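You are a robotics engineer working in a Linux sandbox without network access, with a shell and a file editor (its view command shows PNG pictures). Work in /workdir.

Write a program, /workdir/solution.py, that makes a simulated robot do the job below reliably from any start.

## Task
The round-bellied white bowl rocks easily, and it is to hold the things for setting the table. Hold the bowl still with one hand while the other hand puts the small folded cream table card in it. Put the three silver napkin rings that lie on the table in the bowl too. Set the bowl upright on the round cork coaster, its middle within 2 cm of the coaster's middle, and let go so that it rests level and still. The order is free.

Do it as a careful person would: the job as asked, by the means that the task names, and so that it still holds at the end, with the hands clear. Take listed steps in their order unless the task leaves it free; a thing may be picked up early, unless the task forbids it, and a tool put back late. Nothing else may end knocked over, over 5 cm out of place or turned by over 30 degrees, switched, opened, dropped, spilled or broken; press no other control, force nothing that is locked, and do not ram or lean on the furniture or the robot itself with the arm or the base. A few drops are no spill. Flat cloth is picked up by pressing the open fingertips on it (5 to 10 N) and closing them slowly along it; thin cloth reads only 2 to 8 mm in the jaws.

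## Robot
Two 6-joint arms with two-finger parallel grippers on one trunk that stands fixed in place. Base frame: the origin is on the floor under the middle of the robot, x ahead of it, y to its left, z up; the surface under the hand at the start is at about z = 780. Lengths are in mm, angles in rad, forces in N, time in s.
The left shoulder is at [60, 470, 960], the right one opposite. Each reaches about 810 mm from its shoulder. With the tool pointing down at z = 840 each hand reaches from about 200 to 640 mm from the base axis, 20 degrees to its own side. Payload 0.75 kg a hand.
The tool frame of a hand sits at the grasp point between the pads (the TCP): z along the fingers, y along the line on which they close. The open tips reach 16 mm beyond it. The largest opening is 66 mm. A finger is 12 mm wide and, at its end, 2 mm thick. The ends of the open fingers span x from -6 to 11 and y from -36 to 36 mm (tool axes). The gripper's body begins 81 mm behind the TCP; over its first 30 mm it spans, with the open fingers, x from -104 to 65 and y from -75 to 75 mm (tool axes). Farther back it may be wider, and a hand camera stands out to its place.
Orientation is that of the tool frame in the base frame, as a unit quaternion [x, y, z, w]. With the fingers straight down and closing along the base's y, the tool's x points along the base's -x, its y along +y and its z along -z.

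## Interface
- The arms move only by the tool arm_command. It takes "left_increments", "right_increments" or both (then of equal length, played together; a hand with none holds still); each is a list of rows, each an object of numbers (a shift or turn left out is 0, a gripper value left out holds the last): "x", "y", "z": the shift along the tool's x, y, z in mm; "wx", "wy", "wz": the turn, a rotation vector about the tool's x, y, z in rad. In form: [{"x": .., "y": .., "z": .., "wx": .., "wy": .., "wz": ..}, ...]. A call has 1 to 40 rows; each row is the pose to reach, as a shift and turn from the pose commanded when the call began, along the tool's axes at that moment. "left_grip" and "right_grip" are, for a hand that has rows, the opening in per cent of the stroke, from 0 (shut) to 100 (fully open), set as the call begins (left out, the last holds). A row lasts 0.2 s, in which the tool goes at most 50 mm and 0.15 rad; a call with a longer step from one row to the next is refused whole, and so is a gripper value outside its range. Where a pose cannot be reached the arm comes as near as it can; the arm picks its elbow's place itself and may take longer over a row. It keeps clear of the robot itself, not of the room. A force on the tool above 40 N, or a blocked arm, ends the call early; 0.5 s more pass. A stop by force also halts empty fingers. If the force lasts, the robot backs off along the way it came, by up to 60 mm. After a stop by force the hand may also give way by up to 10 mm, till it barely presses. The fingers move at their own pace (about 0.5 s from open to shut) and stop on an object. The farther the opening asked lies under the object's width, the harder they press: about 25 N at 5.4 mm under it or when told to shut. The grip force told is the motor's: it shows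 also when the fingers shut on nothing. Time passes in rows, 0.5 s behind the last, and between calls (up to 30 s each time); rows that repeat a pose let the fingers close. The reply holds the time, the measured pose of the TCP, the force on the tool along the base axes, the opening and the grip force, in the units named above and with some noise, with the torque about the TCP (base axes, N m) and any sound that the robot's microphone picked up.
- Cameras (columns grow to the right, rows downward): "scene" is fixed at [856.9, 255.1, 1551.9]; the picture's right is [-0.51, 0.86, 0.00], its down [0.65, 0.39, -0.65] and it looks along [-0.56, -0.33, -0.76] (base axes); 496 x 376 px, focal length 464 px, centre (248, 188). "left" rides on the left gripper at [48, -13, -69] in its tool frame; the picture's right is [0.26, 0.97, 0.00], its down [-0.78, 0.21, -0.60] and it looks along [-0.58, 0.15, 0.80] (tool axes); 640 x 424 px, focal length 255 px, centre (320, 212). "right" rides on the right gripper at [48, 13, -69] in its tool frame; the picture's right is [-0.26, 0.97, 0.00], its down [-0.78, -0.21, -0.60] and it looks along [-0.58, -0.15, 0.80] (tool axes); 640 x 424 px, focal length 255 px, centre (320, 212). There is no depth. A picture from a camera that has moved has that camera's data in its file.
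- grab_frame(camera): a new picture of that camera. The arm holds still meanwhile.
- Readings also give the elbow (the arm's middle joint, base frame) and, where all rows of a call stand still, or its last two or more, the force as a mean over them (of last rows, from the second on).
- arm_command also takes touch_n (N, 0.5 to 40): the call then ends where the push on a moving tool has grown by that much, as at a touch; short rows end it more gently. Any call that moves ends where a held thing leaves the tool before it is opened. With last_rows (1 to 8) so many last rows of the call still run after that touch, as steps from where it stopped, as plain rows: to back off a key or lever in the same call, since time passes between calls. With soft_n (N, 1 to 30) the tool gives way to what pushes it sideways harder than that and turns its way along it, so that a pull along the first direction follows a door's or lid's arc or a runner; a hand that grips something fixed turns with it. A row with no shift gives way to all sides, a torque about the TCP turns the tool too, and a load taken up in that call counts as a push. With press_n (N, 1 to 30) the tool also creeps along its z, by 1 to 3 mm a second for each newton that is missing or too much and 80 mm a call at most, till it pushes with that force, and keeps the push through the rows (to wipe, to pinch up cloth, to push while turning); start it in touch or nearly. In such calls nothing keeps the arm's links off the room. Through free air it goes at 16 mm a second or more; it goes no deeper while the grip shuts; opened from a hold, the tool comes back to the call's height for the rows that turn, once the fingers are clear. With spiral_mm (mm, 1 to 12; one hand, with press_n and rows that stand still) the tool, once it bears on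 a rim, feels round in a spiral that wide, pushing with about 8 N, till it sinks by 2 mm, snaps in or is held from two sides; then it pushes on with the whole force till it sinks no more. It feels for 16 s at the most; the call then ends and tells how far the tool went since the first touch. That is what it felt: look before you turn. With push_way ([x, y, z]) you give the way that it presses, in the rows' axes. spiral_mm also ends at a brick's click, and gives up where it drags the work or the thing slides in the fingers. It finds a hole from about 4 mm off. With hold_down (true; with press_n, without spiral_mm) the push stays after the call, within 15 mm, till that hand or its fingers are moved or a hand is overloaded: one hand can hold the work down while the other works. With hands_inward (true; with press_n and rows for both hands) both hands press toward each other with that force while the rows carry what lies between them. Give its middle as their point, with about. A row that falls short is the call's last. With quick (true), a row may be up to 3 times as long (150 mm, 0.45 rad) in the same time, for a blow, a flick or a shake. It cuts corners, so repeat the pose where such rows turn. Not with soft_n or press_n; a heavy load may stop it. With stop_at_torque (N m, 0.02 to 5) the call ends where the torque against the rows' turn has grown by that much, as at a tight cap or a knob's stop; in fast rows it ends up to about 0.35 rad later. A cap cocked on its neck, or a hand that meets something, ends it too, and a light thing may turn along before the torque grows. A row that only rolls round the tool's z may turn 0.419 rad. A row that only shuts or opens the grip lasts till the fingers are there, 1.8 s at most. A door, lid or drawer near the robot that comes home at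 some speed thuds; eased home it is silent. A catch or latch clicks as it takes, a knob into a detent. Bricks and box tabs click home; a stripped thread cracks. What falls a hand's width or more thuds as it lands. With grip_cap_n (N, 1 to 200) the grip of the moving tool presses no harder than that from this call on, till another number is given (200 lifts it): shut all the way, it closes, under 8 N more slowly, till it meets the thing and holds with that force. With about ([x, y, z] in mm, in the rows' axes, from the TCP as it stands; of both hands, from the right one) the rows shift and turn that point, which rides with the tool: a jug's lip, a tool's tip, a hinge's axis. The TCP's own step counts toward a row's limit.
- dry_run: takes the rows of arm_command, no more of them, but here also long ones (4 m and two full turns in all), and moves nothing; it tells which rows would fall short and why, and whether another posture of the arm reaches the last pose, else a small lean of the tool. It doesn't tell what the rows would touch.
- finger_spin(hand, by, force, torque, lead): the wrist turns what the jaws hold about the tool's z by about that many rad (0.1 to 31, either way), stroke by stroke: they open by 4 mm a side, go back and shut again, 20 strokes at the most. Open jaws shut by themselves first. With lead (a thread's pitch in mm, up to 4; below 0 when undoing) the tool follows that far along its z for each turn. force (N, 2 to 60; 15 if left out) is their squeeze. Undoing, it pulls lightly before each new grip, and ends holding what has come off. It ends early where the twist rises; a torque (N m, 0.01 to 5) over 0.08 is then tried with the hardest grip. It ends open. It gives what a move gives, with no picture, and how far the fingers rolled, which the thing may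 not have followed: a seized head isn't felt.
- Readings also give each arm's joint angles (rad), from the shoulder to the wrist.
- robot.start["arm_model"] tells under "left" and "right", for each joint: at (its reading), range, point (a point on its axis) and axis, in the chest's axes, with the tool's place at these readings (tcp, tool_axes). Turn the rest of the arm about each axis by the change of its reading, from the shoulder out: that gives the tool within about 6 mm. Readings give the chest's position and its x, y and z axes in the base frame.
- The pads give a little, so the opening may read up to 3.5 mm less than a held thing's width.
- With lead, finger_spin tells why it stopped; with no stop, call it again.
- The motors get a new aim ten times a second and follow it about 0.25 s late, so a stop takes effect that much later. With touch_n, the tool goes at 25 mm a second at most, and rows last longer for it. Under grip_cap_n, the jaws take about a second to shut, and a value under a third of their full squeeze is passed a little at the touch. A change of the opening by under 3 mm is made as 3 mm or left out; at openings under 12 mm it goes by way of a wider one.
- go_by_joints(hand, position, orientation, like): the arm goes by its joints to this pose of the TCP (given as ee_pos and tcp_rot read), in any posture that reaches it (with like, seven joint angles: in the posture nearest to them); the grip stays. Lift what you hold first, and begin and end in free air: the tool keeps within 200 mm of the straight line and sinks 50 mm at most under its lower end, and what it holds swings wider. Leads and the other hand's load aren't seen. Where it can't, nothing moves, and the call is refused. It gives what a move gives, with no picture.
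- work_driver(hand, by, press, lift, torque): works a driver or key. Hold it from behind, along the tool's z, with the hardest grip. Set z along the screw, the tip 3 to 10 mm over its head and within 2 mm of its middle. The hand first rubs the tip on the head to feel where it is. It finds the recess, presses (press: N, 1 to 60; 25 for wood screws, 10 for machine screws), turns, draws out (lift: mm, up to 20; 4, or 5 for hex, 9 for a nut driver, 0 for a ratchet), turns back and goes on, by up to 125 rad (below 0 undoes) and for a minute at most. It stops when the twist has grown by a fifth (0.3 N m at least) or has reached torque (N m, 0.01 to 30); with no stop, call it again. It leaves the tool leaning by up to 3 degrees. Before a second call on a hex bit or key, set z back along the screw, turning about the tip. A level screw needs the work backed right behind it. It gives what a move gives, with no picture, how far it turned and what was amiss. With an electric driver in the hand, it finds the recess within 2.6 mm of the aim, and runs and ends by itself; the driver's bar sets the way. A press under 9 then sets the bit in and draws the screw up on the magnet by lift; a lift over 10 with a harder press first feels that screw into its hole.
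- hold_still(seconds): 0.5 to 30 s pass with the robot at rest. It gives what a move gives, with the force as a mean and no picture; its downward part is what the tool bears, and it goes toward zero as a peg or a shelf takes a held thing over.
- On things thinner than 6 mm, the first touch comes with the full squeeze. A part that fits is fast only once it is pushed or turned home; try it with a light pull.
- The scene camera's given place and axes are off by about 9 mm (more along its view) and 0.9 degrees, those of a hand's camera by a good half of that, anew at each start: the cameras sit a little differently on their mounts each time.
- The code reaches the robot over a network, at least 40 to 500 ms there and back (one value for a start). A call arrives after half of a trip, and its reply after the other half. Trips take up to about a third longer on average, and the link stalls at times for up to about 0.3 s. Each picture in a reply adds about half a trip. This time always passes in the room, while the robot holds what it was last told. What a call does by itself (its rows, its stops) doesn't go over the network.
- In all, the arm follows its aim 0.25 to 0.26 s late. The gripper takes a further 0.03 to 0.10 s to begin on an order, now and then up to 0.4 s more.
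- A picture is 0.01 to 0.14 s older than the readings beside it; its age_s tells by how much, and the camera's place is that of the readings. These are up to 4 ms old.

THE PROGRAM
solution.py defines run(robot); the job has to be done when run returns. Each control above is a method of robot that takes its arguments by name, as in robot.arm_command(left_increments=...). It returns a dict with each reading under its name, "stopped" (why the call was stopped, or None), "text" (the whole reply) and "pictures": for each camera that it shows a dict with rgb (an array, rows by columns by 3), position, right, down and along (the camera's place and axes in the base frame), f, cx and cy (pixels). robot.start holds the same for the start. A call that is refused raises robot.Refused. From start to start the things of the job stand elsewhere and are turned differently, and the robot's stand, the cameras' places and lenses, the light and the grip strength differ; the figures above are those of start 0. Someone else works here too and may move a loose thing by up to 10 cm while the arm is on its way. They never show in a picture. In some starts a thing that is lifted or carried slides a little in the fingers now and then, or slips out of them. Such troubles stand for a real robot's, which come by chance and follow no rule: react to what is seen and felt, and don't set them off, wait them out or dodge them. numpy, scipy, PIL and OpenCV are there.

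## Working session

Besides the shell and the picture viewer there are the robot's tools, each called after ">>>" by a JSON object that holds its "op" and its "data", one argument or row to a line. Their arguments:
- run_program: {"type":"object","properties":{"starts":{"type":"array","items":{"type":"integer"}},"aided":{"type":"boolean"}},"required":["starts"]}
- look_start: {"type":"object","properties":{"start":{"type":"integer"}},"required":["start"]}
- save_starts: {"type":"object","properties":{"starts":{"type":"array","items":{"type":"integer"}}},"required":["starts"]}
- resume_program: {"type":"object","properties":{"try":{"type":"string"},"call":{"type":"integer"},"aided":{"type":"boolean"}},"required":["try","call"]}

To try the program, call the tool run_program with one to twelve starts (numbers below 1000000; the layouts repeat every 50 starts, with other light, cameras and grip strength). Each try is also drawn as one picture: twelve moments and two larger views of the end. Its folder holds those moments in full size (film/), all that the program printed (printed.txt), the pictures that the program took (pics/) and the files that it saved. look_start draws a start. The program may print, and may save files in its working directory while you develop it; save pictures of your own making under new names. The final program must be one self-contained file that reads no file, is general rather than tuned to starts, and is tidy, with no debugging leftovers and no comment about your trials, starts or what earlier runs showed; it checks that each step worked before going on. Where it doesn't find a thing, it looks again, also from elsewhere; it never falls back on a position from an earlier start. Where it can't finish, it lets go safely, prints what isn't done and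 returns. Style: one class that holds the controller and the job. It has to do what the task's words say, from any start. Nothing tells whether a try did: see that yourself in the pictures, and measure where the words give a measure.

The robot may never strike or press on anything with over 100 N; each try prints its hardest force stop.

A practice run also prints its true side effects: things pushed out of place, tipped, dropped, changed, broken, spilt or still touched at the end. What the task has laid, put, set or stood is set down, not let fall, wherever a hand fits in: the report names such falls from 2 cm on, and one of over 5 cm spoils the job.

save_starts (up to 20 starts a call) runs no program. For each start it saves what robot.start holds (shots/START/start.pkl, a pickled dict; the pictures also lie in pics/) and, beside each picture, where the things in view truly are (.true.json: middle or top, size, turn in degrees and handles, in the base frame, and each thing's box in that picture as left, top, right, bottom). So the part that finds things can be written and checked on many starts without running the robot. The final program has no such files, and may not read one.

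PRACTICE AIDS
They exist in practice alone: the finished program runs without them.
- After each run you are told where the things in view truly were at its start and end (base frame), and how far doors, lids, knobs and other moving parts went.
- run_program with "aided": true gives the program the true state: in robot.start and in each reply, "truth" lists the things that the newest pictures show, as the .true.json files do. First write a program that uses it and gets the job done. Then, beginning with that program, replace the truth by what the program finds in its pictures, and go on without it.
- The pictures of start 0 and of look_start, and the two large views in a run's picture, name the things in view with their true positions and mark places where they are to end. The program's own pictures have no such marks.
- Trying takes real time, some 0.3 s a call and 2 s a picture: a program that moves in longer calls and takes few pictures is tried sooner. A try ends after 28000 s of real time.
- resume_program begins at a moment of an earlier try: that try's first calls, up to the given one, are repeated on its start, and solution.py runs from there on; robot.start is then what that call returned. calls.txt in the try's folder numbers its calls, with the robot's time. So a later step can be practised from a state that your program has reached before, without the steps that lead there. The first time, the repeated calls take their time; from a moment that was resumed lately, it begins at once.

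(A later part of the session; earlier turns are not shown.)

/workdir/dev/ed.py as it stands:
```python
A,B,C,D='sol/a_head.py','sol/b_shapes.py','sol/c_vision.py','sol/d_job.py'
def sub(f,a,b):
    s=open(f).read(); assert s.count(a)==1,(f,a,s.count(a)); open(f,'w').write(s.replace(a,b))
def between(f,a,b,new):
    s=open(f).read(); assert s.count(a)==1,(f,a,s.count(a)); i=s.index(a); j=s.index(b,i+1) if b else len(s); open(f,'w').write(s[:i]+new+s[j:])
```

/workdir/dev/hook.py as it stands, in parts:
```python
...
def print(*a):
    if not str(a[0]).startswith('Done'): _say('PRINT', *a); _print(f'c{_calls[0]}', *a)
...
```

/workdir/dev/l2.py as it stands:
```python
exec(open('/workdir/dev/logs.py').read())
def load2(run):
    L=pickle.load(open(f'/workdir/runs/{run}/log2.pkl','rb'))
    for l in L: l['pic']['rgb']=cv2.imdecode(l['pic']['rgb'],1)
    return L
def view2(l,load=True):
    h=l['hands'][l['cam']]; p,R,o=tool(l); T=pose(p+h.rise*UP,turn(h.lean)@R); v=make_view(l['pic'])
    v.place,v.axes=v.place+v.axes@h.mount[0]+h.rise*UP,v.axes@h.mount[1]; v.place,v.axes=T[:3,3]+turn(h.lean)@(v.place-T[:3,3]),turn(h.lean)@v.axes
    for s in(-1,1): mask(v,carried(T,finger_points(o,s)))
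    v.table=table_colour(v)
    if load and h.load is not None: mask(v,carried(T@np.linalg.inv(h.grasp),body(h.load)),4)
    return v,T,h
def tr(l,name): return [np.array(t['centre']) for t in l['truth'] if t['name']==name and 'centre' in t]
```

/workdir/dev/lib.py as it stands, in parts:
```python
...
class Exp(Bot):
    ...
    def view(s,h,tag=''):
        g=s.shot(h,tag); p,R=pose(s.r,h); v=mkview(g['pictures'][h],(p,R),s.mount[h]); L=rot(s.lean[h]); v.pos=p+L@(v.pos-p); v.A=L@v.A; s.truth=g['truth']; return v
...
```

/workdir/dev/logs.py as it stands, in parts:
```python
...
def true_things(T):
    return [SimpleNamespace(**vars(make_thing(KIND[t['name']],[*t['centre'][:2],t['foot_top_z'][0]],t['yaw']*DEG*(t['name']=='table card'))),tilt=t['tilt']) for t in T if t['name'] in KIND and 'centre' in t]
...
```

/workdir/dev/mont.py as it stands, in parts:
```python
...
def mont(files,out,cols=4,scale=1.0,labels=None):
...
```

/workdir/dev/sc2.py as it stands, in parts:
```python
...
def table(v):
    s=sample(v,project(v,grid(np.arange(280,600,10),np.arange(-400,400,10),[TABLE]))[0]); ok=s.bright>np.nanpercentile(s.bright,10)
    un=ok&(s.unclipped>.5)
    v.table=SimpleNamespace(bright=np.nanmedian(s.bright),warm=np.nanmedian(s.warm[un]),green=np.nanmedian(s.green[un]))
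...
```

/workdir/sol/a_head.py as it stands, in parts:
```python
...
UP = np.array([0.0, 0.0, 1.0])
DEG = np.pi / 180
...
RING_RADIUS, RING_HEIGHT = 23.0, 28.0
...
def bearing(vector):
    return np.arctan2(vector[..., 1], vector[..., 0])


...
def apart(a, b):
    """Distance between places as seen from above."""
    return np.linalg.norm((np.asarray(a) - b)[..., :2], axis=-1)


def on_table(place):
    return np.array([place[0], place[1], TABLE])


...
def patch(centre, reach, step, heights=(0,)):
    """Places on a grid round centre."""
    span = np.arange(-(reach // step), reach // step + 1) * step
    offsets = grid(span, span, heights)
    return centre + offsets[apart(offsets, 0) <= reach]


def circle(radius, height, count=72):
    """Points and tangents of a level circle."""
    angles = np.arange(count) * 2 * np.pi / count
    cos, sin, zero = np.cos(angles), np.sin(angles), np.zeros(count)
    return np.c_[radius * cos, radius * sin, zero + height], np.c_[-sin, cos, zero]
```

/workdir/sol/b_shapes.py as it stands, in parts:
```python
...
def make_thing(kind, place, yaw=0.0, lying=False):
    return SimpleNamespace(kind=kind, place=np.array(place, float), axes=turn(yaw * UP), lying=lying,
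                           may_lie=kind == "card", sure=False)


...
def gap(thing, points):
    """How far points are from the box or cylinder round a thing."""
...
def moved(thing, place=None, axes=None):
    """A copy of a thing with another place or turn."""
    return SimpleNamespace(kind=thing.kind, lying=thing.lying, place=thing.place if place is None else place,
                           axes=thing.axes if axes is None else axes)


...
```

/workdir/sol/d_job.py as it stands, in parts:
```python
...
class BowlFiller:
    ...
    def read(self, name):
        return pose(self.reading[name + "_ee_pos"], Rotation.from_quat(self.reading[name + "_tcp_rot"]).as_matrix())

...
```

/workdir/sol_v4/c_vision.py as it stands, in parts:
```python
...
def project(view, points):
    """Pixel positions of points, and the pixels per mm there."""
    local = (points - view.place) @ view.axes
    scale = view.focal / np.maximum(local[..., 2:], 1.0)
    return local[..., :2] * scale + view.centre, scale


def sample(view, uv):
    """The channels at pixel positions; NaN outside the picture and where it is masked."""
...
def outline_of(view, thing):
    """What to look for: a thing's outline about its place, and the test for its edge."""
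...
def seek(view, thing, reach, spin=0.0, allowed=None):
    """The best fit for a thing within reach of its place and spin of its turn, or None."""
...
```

```bash
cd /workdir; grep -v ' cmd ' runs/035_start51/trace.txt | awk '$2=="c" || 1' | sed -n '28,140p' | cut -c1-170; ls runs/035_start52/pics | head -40
```

```text
  45.7 c 29 find ring[454. 285.]
  45.7 c 29 look_round ring[454. 285.]
  47.8 c 31     seek #10 ring 50 q0.14 s1.00 [427. 302. 771.] d [-27.  17.  -9.] tilt [-0. -0.] 0.0s
  47.8 c 31     seek #10 ring 135 q0.17 s0.60 [489. 192. 784.] d [ 35. -93.   4.] tilt [-0. -0.] 0.3s
  47.8 c 31     seek #10 ringL 50 q0.64 s1.00 [429. 306. 773.] d [-25.  21.  -7.] tilt [-0. -0.] 0.4s
  47.8 c 31 bring_bowl
  47.8 c 31 take bowl[ 518. -109.]
  54.3 c 35     seek #11 bowl 35 q1.03 s0.49 [ 519. -108.  777.] d [ 2.  1. -3.] tilt [1. 1.] 0.1s
  56.1 c 37     seek #12 bowl 15 q1.00 s0.39 [ 516. -104.  781.] d [-1.  1.  1.] tilt [0. 0.] 0.0s
  59.7 c 39 lift right
  61.5 c 40 set_down right
  67.6 c 45   TRUE before bowl bowl [363. -14. 814.] tilt 0
  67.6 c 45 let_go right
  71.8 c 48   TRUE after bowl [363. -14. 814.] tilt 0
  71.8 c 48 put_ring ring[446. 219.]
  71.8 c 48 take ring[446. 219.]
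  78.5 c 52     seek #15 ring 35 q0.90 s1.00 [457. 216. 786.] d [11. -3.  6.] tilt [ 0. -0.] 0.0s
  80.3 c 54     seek #16 ring 15 q0.93 s1.00 [460. 216. 781.] d [ 2. -1.  1.] tilt [-0. -1.] 0.0s
  83.8 c 56 lift left
  91.0 c 61     seek #17 bowl 35 q0.99 s0.64 [364.   3. 780.] d [ 4. 23. -0.] tilt [-2. -0.] 0.1s
  93.0 c 63     seek #18 bowl 15 q0.87 s0.67 [366.  -2. 780.] d [2. 1. 0.] tilt [ 0. -0.] 0.0s
  96.6 c 66   TRUE before ring bowl [363. -14. 814.] tilt 0 ring[ -3. -11. 805.]t8
  96.6 c 66 let_go left
 100.9 c 69   TRUE after bowl [363. -14. 814.] tilt 0 ring[ -4. -10. 802.]t0
 100.9 c 70     seek #21 bowl 25 q0.94 s0.67 [366.  -3. 780.] d [-0. -1.  0.] tilt [-0.  1.] 0.0s
 100.9 c 70      shows_ring True
 100.9 c 70 put_ring ring[429. 306.]
 100.9 c 70 take ring[429. 306.]
 106.5 c 73     seek #22 ringL 35 q0.70 s1.00 [433. 304. 777.] d [ 3. -2. -3.] tilt [-0. -0.] 0.1s
 108.3 c 75     seek #23 ringL 15 q0.58 s1.00 [433. 305. 779.] d [-0.  2. -1.] tilt [0. 0.] 0.0s
 111.9 c 77 lift left
 119.5 c 82     seek #24 bowl 35 q0.91 s0.35 [365.  -6. 781.] d [ 1. -2.  1.] tilt [-0.  0.] 0.1s
 121.3 c 84     seek #25 bowl 15 q0.89 s0.26 [366.  -5. 780.] d [ 2.  1. -0.] tilt [ 0. -0.] 0.0s
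 124.0 c 87   TRUE before ring bowl [363. -14. 814.] tilt 0 ring[ 25.  13. 835.]t114 ring[ -4. -10. 802.]t0
 124.0 c 87 let_go left
 128.4 c 90   TRUE after bowl [363. -14. 814.] tilt 0 ring[  4.  23. 814.]t119 ring[ -5. -11. 802.]t0
 128.4 c 91     seek #28 bowl 25 q0.94 s0.57 [364.  -4. 781.] d [-2. -0.  1.] tilt [-0. -0.] 0.0s
 128.4 c 91      shows_ring False
 128.4 c 91 PRINT Mishap: the ring doesn't show in the bowl.
 128.4 c 91 free_hands
 128.4 c 91 track_down ring[367.  -4.]
 128.4 c 91 look_round bowl[365.  -5.]
 135.2 c 94     seek #29 bowl 135 q1.00 s0.94 [377. -20. 784.] d [ 12. -15.   4.] tilt [-1.  3.] 0.6s
 135.2 c 94     seek ring 45 none
 135.2 c 94      shows_ring False
 135.2 c 94      shows_ring False
 135.2 c 94 find ring[367.  -4.]
 135.2 c 94 look_round ring[367.  -4.]
 136.9 c 96     seek ring 50 none
 136.9 c 96     seek #30 ring 135 q0.76 s1.00 [456.  63. 781.] d [89. 67.  1.] tilt [-0.  0.] 0.2s
 136.9 c 96     seek ring 50 none
 136.9 c 96     seek #30 ringL 135 q0.74 s0.50 [264. -35. 781.] d [-103.  -30.    1.] tilt [-0.  0.] 1.6s
 136.9 c 96 put_ring ring[443.  88.]
 136.9 c 96 take ring[443.  88.]
 145.8 c100     seek #31 ring 35 q0.06 s1.00 [420. 106. 771.] d [-23.  18.  -9.] tilt [-0. -0.] 0.0s
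 145.8 c100 PRINT Mishap: the ring is not where it was.
 145.8 c100 free_hands
 149.8 c102 track_down ring[443.  88.]
 149.8 c102 find ring[443.  88.]
 149.8 c102 look_round ring[443.  88.]
 151.6 c104     seek #32 ring 50 q0.15 s1.00 [443.  92. 783.] d [-0.  4.  3.] tilt [-0. -0.] 0.0s
 151.6 c104     seek #32 ring 135 q0.13 s1.00 [445.  91. 780.] d [ 2.  3. -0.] tilt [-0. -0.] 0.2s
 151.6 c104 look_round ring[443.  88.]
 155.1 c106     seek #33 ring 50 q0.12 s1.00 [415. 107. 778.] d [-28.  19.  -2.] tilt [-0. -0.] 0.0s
 155.1 c106     seek #33 ring 135 q0.10 s1.00 [414. 105. 780.] d [-30.  17.  -0.] tilt [-0.  0.] 0.2s
 158.5 c108 look_round ring[443.  88.]
 164.7 c112     seek #35 ring 50 q0.32 s1.00 [703.  45. 778.] d [  5. -15.  -2.] tilt [-0. -0.] 0.0s
 164.7 c112     seek #35 ring 135 q0.31 s1.00 [696. 138. 788.] d [-1. 78.  8.] tilt [0. 0.] 0.2s
 164.7 c112 look_round ring[443.  88.]
 167.2 c114     seek #36 ring 50 q0.15 s1.00 [408.  89. 787.] d [  5. -34.   7.] tilt [-0.  0.] 0.0s
 167.2 c114     seek #36 ring 135 q0.89 s1.00 [450.  87. 786.] d [ 47. -36.   6.] tilt [ 0. -0.] 0.3s
 167.2 c114 put_ring ring[451.  88.]
 167.2 c114 take ring[451.  88.]
 170.5 c117     seek #37 ring 35 q0.94 s1.00 [451.  84. 778.] d [ 1. -4. -2.] tilt [-0. -0.] 0.0s
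 172.3 c119     seek #38 ring 15 q0.95 s1.00 [453.  85. 780.] d [ 1.  1. -0.] tilt [ 0. -0.] 0.0s
 176.8 c122 lift left
 184.0 c127     seek #39 bowl 35 q0.92 s0.36 [367.  -4. 776.] d [ 0. 18. -4.] tilt [-0.  1.] 0.1s
 186.0 c129     seek #40 bowl 15 q0.89 s0.25 [367.  -4. 780.] d [2. 1. 0.] tilt [ 0. -0.] 0.0s
 188.5 c132   TRUE before ring bowl [363. -14. 814.] tilt 0 ring[ 30.  18. 833.]t19 ring[-11.  19. 814.]t109 ring[ -6. -11. 802.]t0
 188.5 c132 let_go left
 192.8 c135   TRUE after bowl [363. -14. 814.] tilt 0 ring[ 31.  16. 820.]t26 ring[-19.  16. 816.]t114 ring[ -6. -11. 802.]t0
 192.8 c136     seek #43 bowl 25 q0.98 s0.54 [365.  -4. 780.] d [-2. -0.  0.] tilt [-1. -0.] 0.0s
 192.8 c136      shows_ring True
 192.8 c136 put_ring ring[456.  62.]
 192.8 c136 take ring[456.  62.]
 198.2 c139     seek #44 ring 35 q0.00 s1.00 [456.  62. 780.] d [0. 0. 0.] tilt [0. 0.] 0.0s
 198.2 c139 PRINT Mishap: the ring is not where it was.
 198.2 c139 free_hands
 202.2 c141 track_down ring[456.  62.]
 202.2 c141 find ring[456.  62.]
 202.2 c141 look_round ring[456.  62.]
 205.6 c143     seek #45 ring 50 q0.03 s1.00 [446.  35. 785.] d [-10. -27.   5.] tilt [ 0. -0.] 0.0s
 205.6 c143     seek #45 ring 135 q0.06 s1.00 [379.  84. 780.] d [-77.  22.   0.] tilt [-0. -0.] 0.3s
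 205.6 c143     seek #45 ringL 50 q0.00 s1.00 [456.  62. 780.] d [0. 0. 0.] tilt [0. 0.] 0.3s
 205.6 c143     seek #45 ringL 135 q1.00 s0.50 [437. -15. 783.] d [-19. -77.   3.] tilt [-0.  0.] 2.1s
 205.6 c143 look_round ring[456.  62.]
 211.5 c145     seek #46 ring 50 q0.04 s1.00 [460.  41. 781.] d [  4. -21.   1.] tilt [-0. -0.] 0.0s
 211.5 c145     seek #46 ring 135 q0.17 s0.52 [422. -59. 783.] d [ -34. -122.    3.] tilt [ 0. -0.] 0.3s
 211.5 c145     seek #46 ringL 50 q0.05 s1.00 [436.  21. 776.] d [-20. -42.  -4.] tilt [-0.  0.] 0.3s
 211.5 c145     seek #46 ringL 135 q0.56 s0.79 [421. -47. 797.] d [ -35. -109.   17.] tilt [0. 0.] 2.0s
 217.1 c147 look_round ring[456.  62.]
 223.2 c151     seek #48 ring 50 q0.32 s1.00 [700.  50. 780.] d [  2. -10.  -0.] tilt [-0. -0.] 0.0s
 223.2 c151     seek #48 ring 135 q0.36 s1.00 [695. 135. 791.] d [-2. 75. 11.] tilt [ 0. -0.] 0.2s
 223.2 c151     seek ring 50 none
 223.2 c151     seek ring 135 none
 223.2 c151 look_round ring[456.  62.]
 227.2 c153     seek #49 ring 50 q0.10 s1.00 [400.  84. 786.] d [ -3. -38.   6.] tilt [-0.  0.] 0.0s
 227.2 c153     seek #49 ring 135 q0.10 s1.00 [399.  82. 781.] d [ -3. -41.   1.] tilt [-0.  0.] 0.3s
 227.2 c153     seek #49 ringL 50 q0.00 s1.00 [402. 122. 780.] d [0. 0. 0.] tilt [0. 0.] 0.2s
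 227.2 c153     seek #49 ringL 135 q0.63 s0.50 [274. 119. 782.] d [-128.   -4.    2.] tilt [ 0. -0.] 2.1s
 227.2 c153 look_round ring[456.  62.]
 236.8 c157     seek #50 ring 50 q0.36 s1.00 [678.  10. 795.] d [-14.  13.  15.] tilt [0. 0.] 0.0s
 236.8 c157     seek #50 ring 135 q0.51 s0.69 [704. 103. 776.] d [ 11. 106.  -4.] tilt [0. 0.] 0.1s
000_left.json
000_left.png
000_right.json
000_right.png
000_scene.json
000_scene.png
001_left.json
001_left.png
002_right.json
002_right.png
006_right.json
006_right.png
008_right.json
008_right.png
012_left.json
012_left.png
015_left.json
015_left.png
017_left.json
017_left.png
021_left.json
021_left.png
023_left.json
023_left.png
030_left.json
030_left.png
032_left.json
032_left.png
044_scene.json
044_scene.png
046_left.json
046_left.png
050_left.json
050_left.png
052_left.json
052_left.png
064_scene.json
064_scene.png
066_left.json
066_left.png
```

View /workdir/runs/035_start52/film.png

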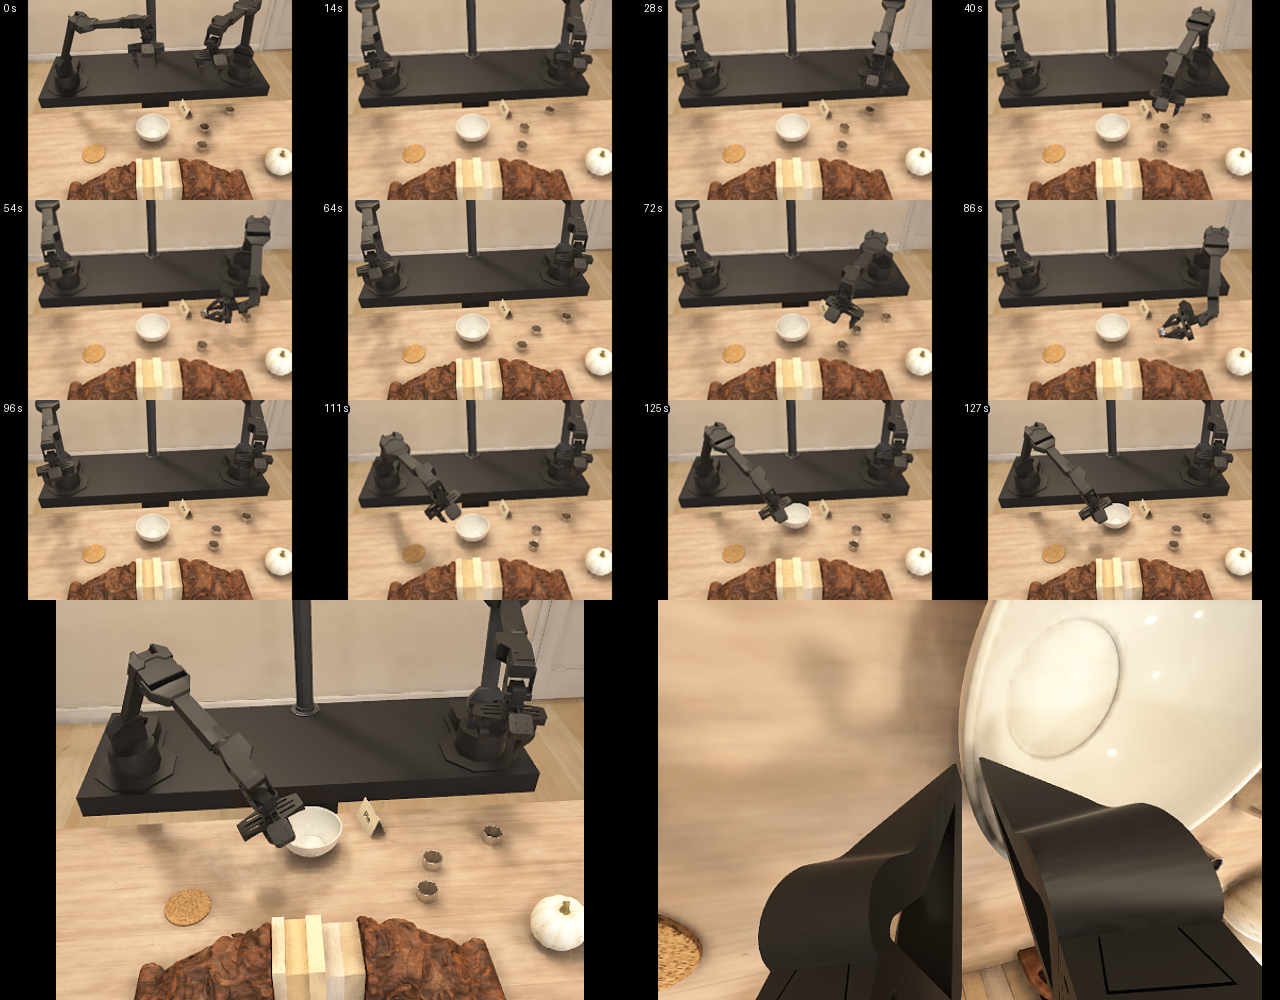

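```bash
cd /workdir && for s in 73 60 54; do echo == $s; grep -E 'ringL|PRINT|TRUE after.*t(9|1[0-9])[0-9]|put_ring' runs/035_start$s/trace.txt | cut -c1-130 | head -42; done
```

```text
== 73
  24.3 c 17 PRINT the ring is not where it was
  60.1 c 37     seek #12 ringL 50 q0.54 s1.00 [447. 206. 777.] d [-39.  31.  -3.] tilt [0. 0.] 0.5s
  60.1 c 37     seek #12 ringL 135 q0.53 s1.00 [449. 209. 777.] d [-37.  34.  -3.] tilt [0. 0.] 3.1s
  67.5 c 39     seek #13 ringL 50 q0.79 s1.00 [448. 197. 795.] d [-38.  22.  15.] tilt [-0. -0.] 0.4s
  95.0 c 57 put_ring ring[262. 298.]
 136.8 c 79 put_ring ring[508.   3.]
 168.7 c101 put_ring ring[448. 197.]
 174.7 c104     seek #32 ringL 35 q0.57 s1.00 [446. 202. 789.] d [-3.  6.  9.] tilt [0. 0.] 0.1s
 176.5 c106     seek #33 ringL 15 q0.38 s1.00 [447. 206. 772.] d [ 1.  3. -8.] tilt [-0. -0.] 0.0s
 176.5 c106 PRINT Mishap: the ring is not where it was.
 182.3 c110     seek #34 ringL 50 q0.66 s1.00 [449. 203. 775.] d [ 4.  1. -5.] tilt [0. 0.] 0.3s
 182.3 c110 put_ring ring[449. 203.]
 186.0 c113     seek #35 ringL 35 q0.50 s1.00 [444. 203. 786.] d [-5. -0.  6.] tilt [0. 0.] 0.1s
 187.8 c115     seek #36 ringL 15 q0.37 s1.00 [445. 203. 771.] d [ 1. -0. -9.] tilt [-0. -0.] 0.0s
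 187.8 c115 PRINT Mishap: the ring is not where it was.
 193.5 c119     seek #37 ringL 50 q0.61 s1.00 [450. 204. 774.] d [ 5.  1. -6.] tilt [-0. -0.] 0.3s
 193.5 c119 put_ring ring[450. 204.]
 197.3 c122     seek #38 ringL 35 q0.52 s1.00 [448. 206. 784.] d [-2.  3.  4.] tilt [0. 0.] 0.1s
 199.3 c124     seek #39 ringL 15 q0.38 s1.00 [448. 204. 771.] d [ 1. -2. -9.] tilt [-0. -0.] 0.0s
 199.3 c124 PRINT Mishap: the ring is not where it was.
 205.1 c128     seek #40 ringL 50 q0.66 s1.00 [450. 205. 776.] d [ 2. -2. -4.] tilt [0. 0.] 0.3s
 205.1 c128 put_ring ring[450. 205.]
 208.9 c131     seek #41 ringL 35 q0.55 s1.00 [447. 208. 785.] d [-3.  3.  5.] tilt [0. 0.] 0.1s
 210.9 c133     seek #42 ringL 15 q0.40 s1.00 [448. 206. 770.] d [  1.  -2. -10.] tilt [-0. -0.] 0.0s
 210.9 c133 PRINT Mishap: the ring is not where it was.
 216.8 c137     seek #43 ringL 50 q0.64 s1.00 [451. 201. 766.] d [  4.  -6. -14.] tilt [-0.  0.] 0.3s
 216.8 c137 put_ring ring[451. 201.]
 222.4 c140     seek #44 ringL 35 q0.55 s1.00 [452. 200. 782.] d [ 1. -1.  2.] tilt [-0.  0.] 0.1s
 224.4 c142     seek #45 ringL 15 q0.53 s1.00 [452. 200. 779.] d [-0. -0. -1.] tilt [-0.  0.] 0.0s
 247.6 c157   TRUE after bowl [351. -22. 814.] tilt 0 ring[-24.  29. 823.]t36 ring[ -4. -11. 802.]t0 ring[ 21.   4. 814.]t110
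 296.0 c188   TRUE after bowl [349. -18. 814.] tilt 0 card[ -1. -15. 840.]t86 ring[-22.  28. 822.]t35 ring[ -2. -13. 802.]t0 ring[
 319.2 c204   TRUE after bowl [ 501. -340.  820.] tilt 0 card[ -1. -13. 846.]t86 ring[-23.  29. 828.]t35 ring[ -3. -11. 808.]t0 ri
== 60
  51.0 c 30     seek #10 ringL 50 q0.58 s1.00 [272. 359. 776.] d [-3.  5. -4.] tilt [-0. -0.] 0.4s
  78.1 c 48 put_ring ring[281. 221.]
 111.0 c 69 put_ring ring[272. 359.]
 116.3 c 72     seek #22 ringL 35 q0.37 s1.00 [267. 365. 790.] d [-4.  6. 10.] tilt [0. 0.] 0.1s
 116.3 c 72 PRINT Mishap: the ring is not where it was.
 122.1 c 76     seek #23 ringL 50 q0.57 s1.00 [268. 354. 775.] d [-4. -5. -5.] tilt [-0. -0.] 0.4s
 122.1 c 76 put_ring ring[268. 354.]
 126.1 c 79     seek #24 ringL 35 q0.32 s1.00 [272. 357. 782.] d [4. 4. 2.] tilt [-0.  0.] 0.1s
 126.1 c 79 PRINT Mishap: the ring is not where it was.
 131.9 c 83     seek #25 ringL 50 q0.54 s1.00 [267. 358. 786.] d [-1.  4.  6.] tilt [0. 0.] 0.5s
 131.9 c 83     seek #25 ringL 135 q0.54 s1.00 [269. 356. 778.] d [ 1.  3. -2.] tilt [ 0. -0.] 2.7s
 138.8 c 85     seek #26 ringL 50 q0.54 s1.00 [271. 356. 784.] d [3. 2. 4.] tilt [-0.  0.] 0.4s
 138.8 c 85     seek #26 ringL 135 q0.55 s1.00 [272. 356. 783.] d [4. 3. 3.] tilt [-0.  0.] 2.7s
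 147.2 c 89     seek #28 ringL 50 q0.13 s1.00 [295. 360. 777.] d [-32.  15.  -3.] tilt [0. 0.] 0.4s
 147.2 c 89     seek #28 ringL 135 q0.63 s0.50 [210. 311. 781.] d [-118.  -34.    1.] tilt [ 0. -0.] 2.8s
 152.3 c 91     seek #29 ringL 50 q0.45 s1.00 [270. 355. 773.] d [-12. -13.  -7.] tilt [-0. -0.] 0.4s
 152.3 c 91     seek #29 ringL 135 q0.50 s1.00 [268. 354. 779.] d [-14. -13.  -1.] tilt [-0. -0.] 2.5s
 158.4 c 93     seek #30 ringL 50 q0.00 s1.00 [530. 190. 780.] d [0. 0. 0.] tilt [0. 0.] 0.3s
 158.4 c 93     seek #30 ringL 135 q0.00 s1.00 [530. 190. 780.] d [0. 0. 0.] tilt [0. 0.] 2.2s
 164.1 c 95     seek #31 ringL 50 q0.00 s1.00 [320. 420. 780.] d [0. 0. 0.] tilt [0. 0.] 0.3s
 164.1 c 95     seek #31 ringL 135 q0.49 s1.00 [266. 355. 777.] d [-54. -65.  -3.] tilt [-0. -0.] 2.0s
 168.9 c 97     seek #32 ringL 135 q0.85 s0.61 [211. 237. 778.] d [-109.  -15.   -2.] tilt [ 0. -0.] 2.6s
 168.9 c 97 put_ring ring[569. 122.]
 204.6 c118 put_ring ring[211. 237.]
 209.9 c121     seek #40 ringL 35 q0.40 s1.00 [218. 218. 795.] d [  7. -19.  15.] tilt [ 0. -0.] 0.0s
 209.9 c121 PRINT Mishap: the ring is not where it was.
 219.6 c125     seek #41 ringL 135 q0.41 s1.00 [278. 350. 782.] d [ 67. 113.   2.] tilt [-0. -0.] 1.4s
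 224.8 c127     seek #42 ringL 50 q0.02 s1.00 [204. 282. 785.] d [-7. 45.  5.] tilt [-0. -0.] 0.2s
 224.8 c127     seek #42 ringL 135 q0.33 s1.00 [275. 343. 793.] d [ 64. 107.  13.] tilt [-0.  0.] 1.4s
 231.6 c131     seek #44 ringL 50 q0.50 s1.00 [278. 358. 775.] d [-50.  13.  -5.] tilt [-0. -0.] 0.3s
 231.6 c131     seek #44 ringL 135 q0.00 s1.00 [328. 345. 780.] d [0. 0. 0.] tilt [0. 0.] 2.7s
 236.4 c133     seek #45 ringL 50 q0.51 s1.00 [278. 359. 774.] d [-4. -9. -6.] tilt [-0. -0.] 0.3s
 236.4 c133     seek #45 ringL 135 q0.47 s1.00 [278. 364. 780.] d [-4. -4. -0.] tilt [-0. -0.] 2.3s
 242.3 c135     seek #46 ringL 50 q0.00 s1.00 [532. 188. 780.] d [0. 0. 0.] tilt [0. 0.] 0.3s
 242.3 c135     seek #46 ringL 135 q0.00 s1.00 [532. 188. 780.] d [0. 0. 0.] tilt [0. 0.] 2.4s
 248.0 c137     seek #47 ringL 135 q0.73 s0.76 [221. 249. 779.] d [-99.  -3.  -1.] tilt [-0. -0.] 2.8s
 248.0 c137 put_ring ring[221. 249.]
 255.2 c140 PRINT Mishap: the ring is not where it was.
 262.5 c144     seek #49 ringL 135 q0.76 s1.00 [286. 359. 779.] d [ 65. 110.  -1.] tilt [ 0. -0.] 1.6s
 262.5 c144 put_ring ring[286. 359.]
 271.1 c147     seek #50 ringL 35 q0.59 s1.00 [283. 360. 780.] d [-4.  1. -0.] tilt [ 0. -0.] 0.1s
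 273.3 c149     seek #51 ringL 15 q0.43 s1.00 [278. 364. 776.] d [-4.  3. -4.] tilt [ 0. -0.] 0.0s
== 54
  48.8 c 30     seek #10 ringL 50 q0.68 s1.00 [329. 267. 778.] d [-14.  -2.  -2.] tilt [0. 0.] 0.4s
  73.9 c 47 put_ring ring[426. 248.]
 104.7 c 69 put_ring ring[328. 267.]
 109.3 c 72     seek #22 ringL 35 q0.45 s1.00 [322. 265. 790.] d [-6. -2. 10.] tilt [0. 0.] 0.1s
 109.3 c 72 PRINT Mishap: the ring is not where it was.
 115.6 c 76     seek #23 ringL 50 q0.63 s1.00 [329. 267. 771.] d [ 1.  0. -9.] tilt [-0.  0.] 0.4s
 115.6 c 76 put_ring ring[329. 267.]
 120.7 c 79     seek #24 ringL 35 q0.62 s1.00 [327. 264. 777.] d [-2. -3. -3.] tilt [-0. -0.] 0.1s
 122.7 c 81     seek #25 ringL 15 q0.47 s1.00 [329. 262. 780.] d [ 2. -3. -0.] tilt [-0.  0.] 0.0s
 144.2 c 96   TRUE after bowl [365. -24. 814.] tilt 0 ring[ 12.  18. 814.]t112 ring[ -7. -10. 802.]t0
 144.2 c 97 put_ring ring[612.  57.]
 174.7 c117   TRUE after bowl [367. -21. 814.] tilt 0 ring[-23.  18. 818.]t60 ring[ 21.   5. 814.]t109 ring[ -5. -11. 802.]t0
 195.8 c131 PRINT Mishap: the card is not where it was.
 204.5 c137   TRUE after bowl [368. -19. 814.] tilt 0 ring[-22.  17. 818.]t61 ring[ 21.   3. 814.]t109 ring[ -4. -11. 802.]t0
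 236.0 c153 PRINT Mishap: the card slipped out of the left hand.
 287.1 c187   TRUE after bowl [368. -18. 814.] tilt 0 card[ -3. -15. 841.]t83 ring[-22.  17. 818.]t61 ring[ 21.   3. 814.]t109 rin
 298.9 c192 PRINT Mishap: the bowl slid in the right hand.
 305.5 c198   TRUE after bowl [ 610. -256.  820.] tilt 1 card[ -4. -15. 847.]t80 ring[-23.  17. 823.]t61 ring[ 20.   3. 820.]t110 
 339.1 c224   TRUE after bowl [ 567. -285.  820.] tilt 0 card[ -4. -15. 848.]t78 ring[-22.  17. 823.]t61 ring[ 22.   3. 820.]t109 
```

```bash
cd /workdir && cat > dev/t18.py <<'P'
exec(open('/workdir/dev/l2.py').read())
import glob,time,sys
np.set_printoptions(precision=0,suppress=True,linewidth=200)
def cases():
  out=[]
  for run in ('034_start51','034_start73','035_start51','035_start73','035_start60','035_start54'):
    L=load2(run); last=None
    for i,l in enumerate(L):
        R=[t for t in (l['truth'] or []) if t['name']=='napkin ring' and t['tilt']==90 and t['centre'][2]<806]
        if l['cam']=='scene' or i<3 or not R or l['hands'][l['cam']].load is not None: continue
        v,T,h=view2(l); t=min(R,key=lambda t:apart(np.array(t['centre']),T[:3,3])); c=np.array(t['centre']); P=on_table(c)
        u=project(v,c)[0]
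        if apart(P,T[:3,3])>130 or not(30<u[0]<610 and 30<u[1]<330) or not np.isfinite(v.pixels[int(u[1]),int(u[0]),0]): continue
        out.append((f'{run[1:3]}.{run[-2:]} {i}',v,P,t['yaw'],T[2,3],l['pic']['rgb']))
  return out
def show(C):
  ims=[];lab=[];qs=[]
  for name,v,P,yaw,z,rgb in C:
    f=seek(v,make_thing('ring',P+[5,5,0],0.,1),50 if z>940 else 30,np.pi/2); im=rgb[:,:,::-1].copy()
    err=((bearing(f.axes[:,0])/DEG-yaw)%180)-90; qs.append((f.quality,err))
    for u in project(v,f.place+outline_of(v,moved(make_thing('ring',P,0.,1),f.place,f.axes))[0][0])[0]: cv2.circle(im,(int(u[0]),int(u[1])),0,(0,255,0),-1)
    u,s=project(v,P+23*UP); u=u.astype(int); r=int(42*s[0]); im=cv2.copyMakeBorder(im,200,200,200,200,0)[u[1]+200-r:u[1]+200+r,u[0]+200-r:u[0]+200+r]
    ims.append(cv2.resize(im,(160,160))); lab.append(f'{name[3:]} {f.quality:.2f}')
  q=np.array(qs); print(len(q),'q pct',np.round(np.percentile(q[:,0],[0,10,50]),2).tolist(),'wrong yaw',(abs(q[:,1])>20).sum())
  return ims,lab
if __name__=='__main__':
  C=cases(); ims,lab=show(C); mont(ims[::2],'/workdir/dev/m.png',8,1,lab[::2])
P
python dev/t18.py
```

```text
57 q pct [0.36, 0.42, 0.59] wrong yaw 25
```

View /workdir/dev/m.png

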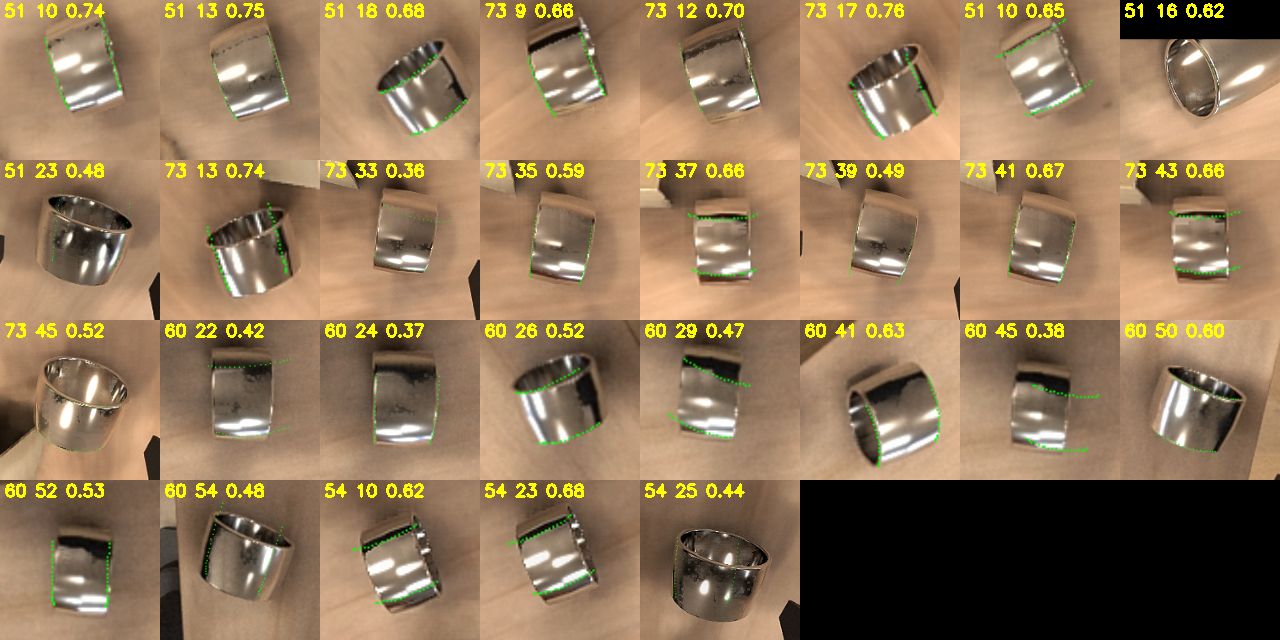

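```bash
cd /workdir && cat > dev/t19.py <<'P'
__name__='x'
exec(open('/workdir/dev/t18.py').read())
def mk(ri,ro,d):
  def blob(view,places):
    def wood(offsets):
        warm=sample(view,project(view,places[:,None]+offsets+RING_RADIUS*UP)[0]).warm
        return warm>view.table.warm-d, warm<=view.table.warm-d
    return wood(patch(np.zeros(3),ri,4))[1].mean(1)*wood(circle(ro,0,24)[0])[0].mean(1)
  return blob
C=cases()
N=[]
for run in ('035_start51','035_start60','035_start73','028_start31','028_start37','028_start57'):
    L=load2(run)
    for i,l in enumerate(L):
        if l['cam']=='scene' or i<3 or l['hands'][l['cam']].load is not None: continue
        v,T,h=view2(l)
        if T[2,3]<940: continue
        G=patch(on_table(T[:3,3]),170,3); G=G[(G[:,0]>205)&(G[:,0]<700)]
        for c in tr(l,'napkin ring'): G=G[apart(G,c)>50]
        N.append((v,G))
for a in ((16,36,.08),(16,36,.12),(20,36,.08),(20,36,.12),(20,40,.1),(24,38,.1)):
    b=mk(*a); o=[]
    for name,v,P,yaw,z,rgb in C:
        G=patch(P+[5,5,0],40,2); s=b(v,G); p=G[s>=s.max()-.03].mean(0); o.append((s.max(),apart(p,P),z))
    o=np.array(o); n=np.array([b(v,G).max() for v,G in N])
    print(a,'q',np.round(np.percentile(o[:,0],[0,5,10,50]),2).tolist(),'err far',np.percentile(o[o[:,2]>940,1],[50,90,100]),'near',np.percentile(o[o[:,2]<940,1],[50,90,100]),'false',len(n),np.round(np.percentile(n,[50,90,97,100]),2).tolist())
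P
python dev/t19.py
```

```text
(16, 36, 0.08) q [0.42, 0.78, 0.8, 0.96] err far [ 7. 16. 20.] near [ 5. 12. 15.] false 81 [0.45, 0.67, 0.77, 0.84]
(16, 36, 0.12) q [0.26, 0.57, 0.59, 0.8] err far [ 9. 18. 25.] near [ 7. 14. 15.] false 81 [0.42, 0.65, 0.79, 0.9]
(20, 36, 0.08) q [0.34, 0.67, 0.68, 0.78] err far [ 6. 12. 17.] near [ 5. 13. 13.] false 81 [0.4, 0.61, 0.69, 0.82]
(20, 36, 0.12) q [0.18, 0.4, 0.47, 0.62] err far [ 6. 12. 16.] near [ 5. 10. 15.] false 81 [0.38, 0.62, 0.73, 0.75]
(20, 40, 0.1) q [0.26, 0.49, 0.55, 0.69] err far [ 6. 12. 16.] near [ 5.  9. 17.] false 81 [0.38, 0.6, 0.72, 0.89]
(24, 38, 0.1) q [0.22, 0.37, 0.42, 0.54] err far [ 6. 12. 16.] near [ 5.  8. 13.] false 81 [0.37, 0.57, 0.65, 0.83]
```

```bash
cd /workdir && python - <<'P'
exec(open('dev/ed.py').read())
f='dev/t19.py'
sub(f,"        N.append((v,G))","        for t in true_things(l['truth']):\n            if t.kind!='coaster': G=G[gap(t,G)>10]\n        N.append((v,G,l,run))")
sub(f,"def mk(ri,ro,d):","def mk(ri,ro,d,pw):")
sub(f,"[0].mean(1)\n","[0].mean(1)**pw\n")
sub(f,"for a in ((16,36,.08),(16,36,.12),(20,36,.08),(20,36,.12),(20,40,.1),(24,38,.1)):","for a in ((16,36,.08,1),(16,36,.06,3),(20,36,.06,3),(20,40,.08,3),(18,38,.08,3)):")
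sub(f,"for v,G in N])","for v,G,_,_ in N])")
open(f,'a').write('''
ims=[];lab=[]
for k in np.argsort(-n)[:8]:
    v,G,l,run=N[k]; s=b(v,G); u=project(v,G[s.argmax()]+23*UP)[0].astype(int); im=l['pic']['rgb'][:,:,::-1].copy(); cv2.circle(im,(int(u[0]),int(u[1])),25,(0,255,0),2); ims.append(im); lab.append(f'{run[-2:]} {s.max():.2f}')
mont(ims,'/workdir/dev/m.png',4,.45,lab)
''')
P
python dev/t19.py
```

```text
(16, 36, 0.08, 1) q [0.42, 0.78, 0.8, 0.96] err far [ 7. 16. 20.] near [ 5. 12. 15.] false 81 [0.31, 0.61, 0.71, 0.83]
(16, 36, 0.06, 3) q [0.15, 0.87, 0.89, 0.98] err far [ 7. 15. 19.] near [ 6. 11. 14.] false 81 [0.17, 0.52, 0.74, 0.75]
(20, 36, 0.06, 3) q [0.16, 0.7, 0.76, 0.81] err far [ 6. 12. 16.] near [ 5. 10. 15.] false 81 [0.15, 0.43, 0.63, 0.68]
(20, 40, 0.08, 3) q [0.13, 0.63, 0.68, 0.75] err far [ 6. 12. 17.] near [ 6. 10. 13.] false 81 [0.12, 0.29, 0.41, 0.63]
(18, 38, 0.08, 3) q [0.15, 0.69, 0.74, 0.84] err far [ 6. 12. 17.] near [ 5. 11. 14.] false 81 [0.12, 0.29, 0.44, 0.67]
```

View /workdir/dev/m.png

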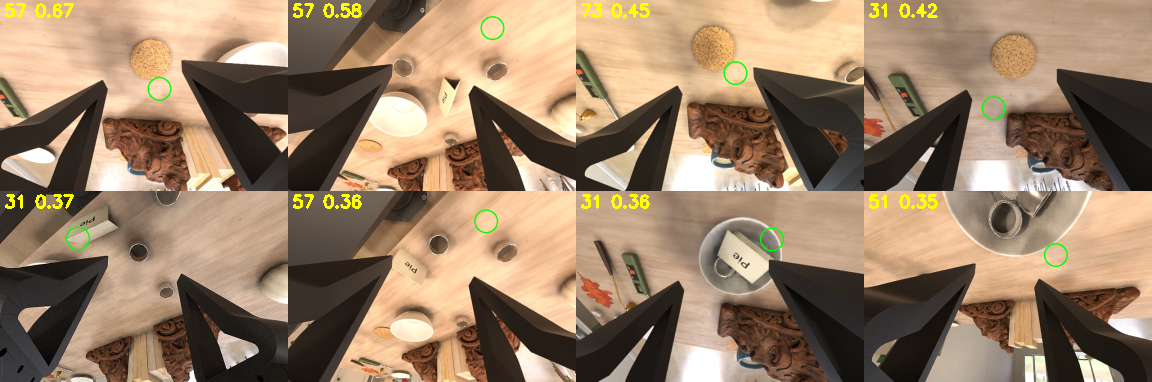

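```bash
cd /workdir && python - <<'P'
exec(open('dev/ed.py').read())
f='dev/t19.py'
between(f,"def mk(","C=cases()",'''def mk(ri,ro,d,pw):
  def blob(view,places):
    inner,outer=(sample(view,project(view,places[:,None]+o+RING_RADIUS*UP)[0]).warm for o in (patch(np.zeros(3),ri,4),circle(ro,0,24)[0]))
    wood=np.percentile(np.nan_to_num(outer),pw,axis=1,keepdims=True)
    return (inner<np.minimum(wood,view.table.warm+.05)-d).mean(1)
  return blob
''')
sub(f,"for a in ((16,36,.08,1),(16,36,.06,3),(20,36,.06,3),(20,40,.08,3),(18,38,.08,3)):","for a in ((20,38,.06,10),(20,38,.06,20),(20,38,.08,20),(22,40,.06,20),(18,38,.06,20)):")
P
python dev/t19.py
```

```text
(20, 38, 0.06, 10) q [0.1, 0.63, 0.67, 0.78] err far [ 6. 13. 16.] near [ 5. 12. 26.] false 81 [0.05, 0.25, 0.33, 0.42]
(20, 38, 0.06, 20) q [0.16, 0.69, 0.7, 0.8] err far [ 6. 12. 16.] near [ 5. 14. 20.] false 81 [0.09, 0.46, 0.62, 0.86]
(20, 38, 0.08, 20) q [0.15, 0.62, 0.63, 0.73] err far [ 6. 12. 15.] near [ 5. 12. 21.] false 81 [0.05, 0.31, 0.45, 0.57]
(22, 40, 0.06, 20) q [0.16, 0.59, 0.61, 0.71] err far [ 6. 13. 16.] near [ 5. 12. 19.] false 81 [0.1, 0.46, 0.64, 0.79]
(18, 38, 0.06, 20) q [0.17, 0.78, 0.8, 0.88] err far [ 6. 12. 16.] near [ 5. 15. 21.] false 81 [0.09, 0.46, 0.66, 0.9]
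```

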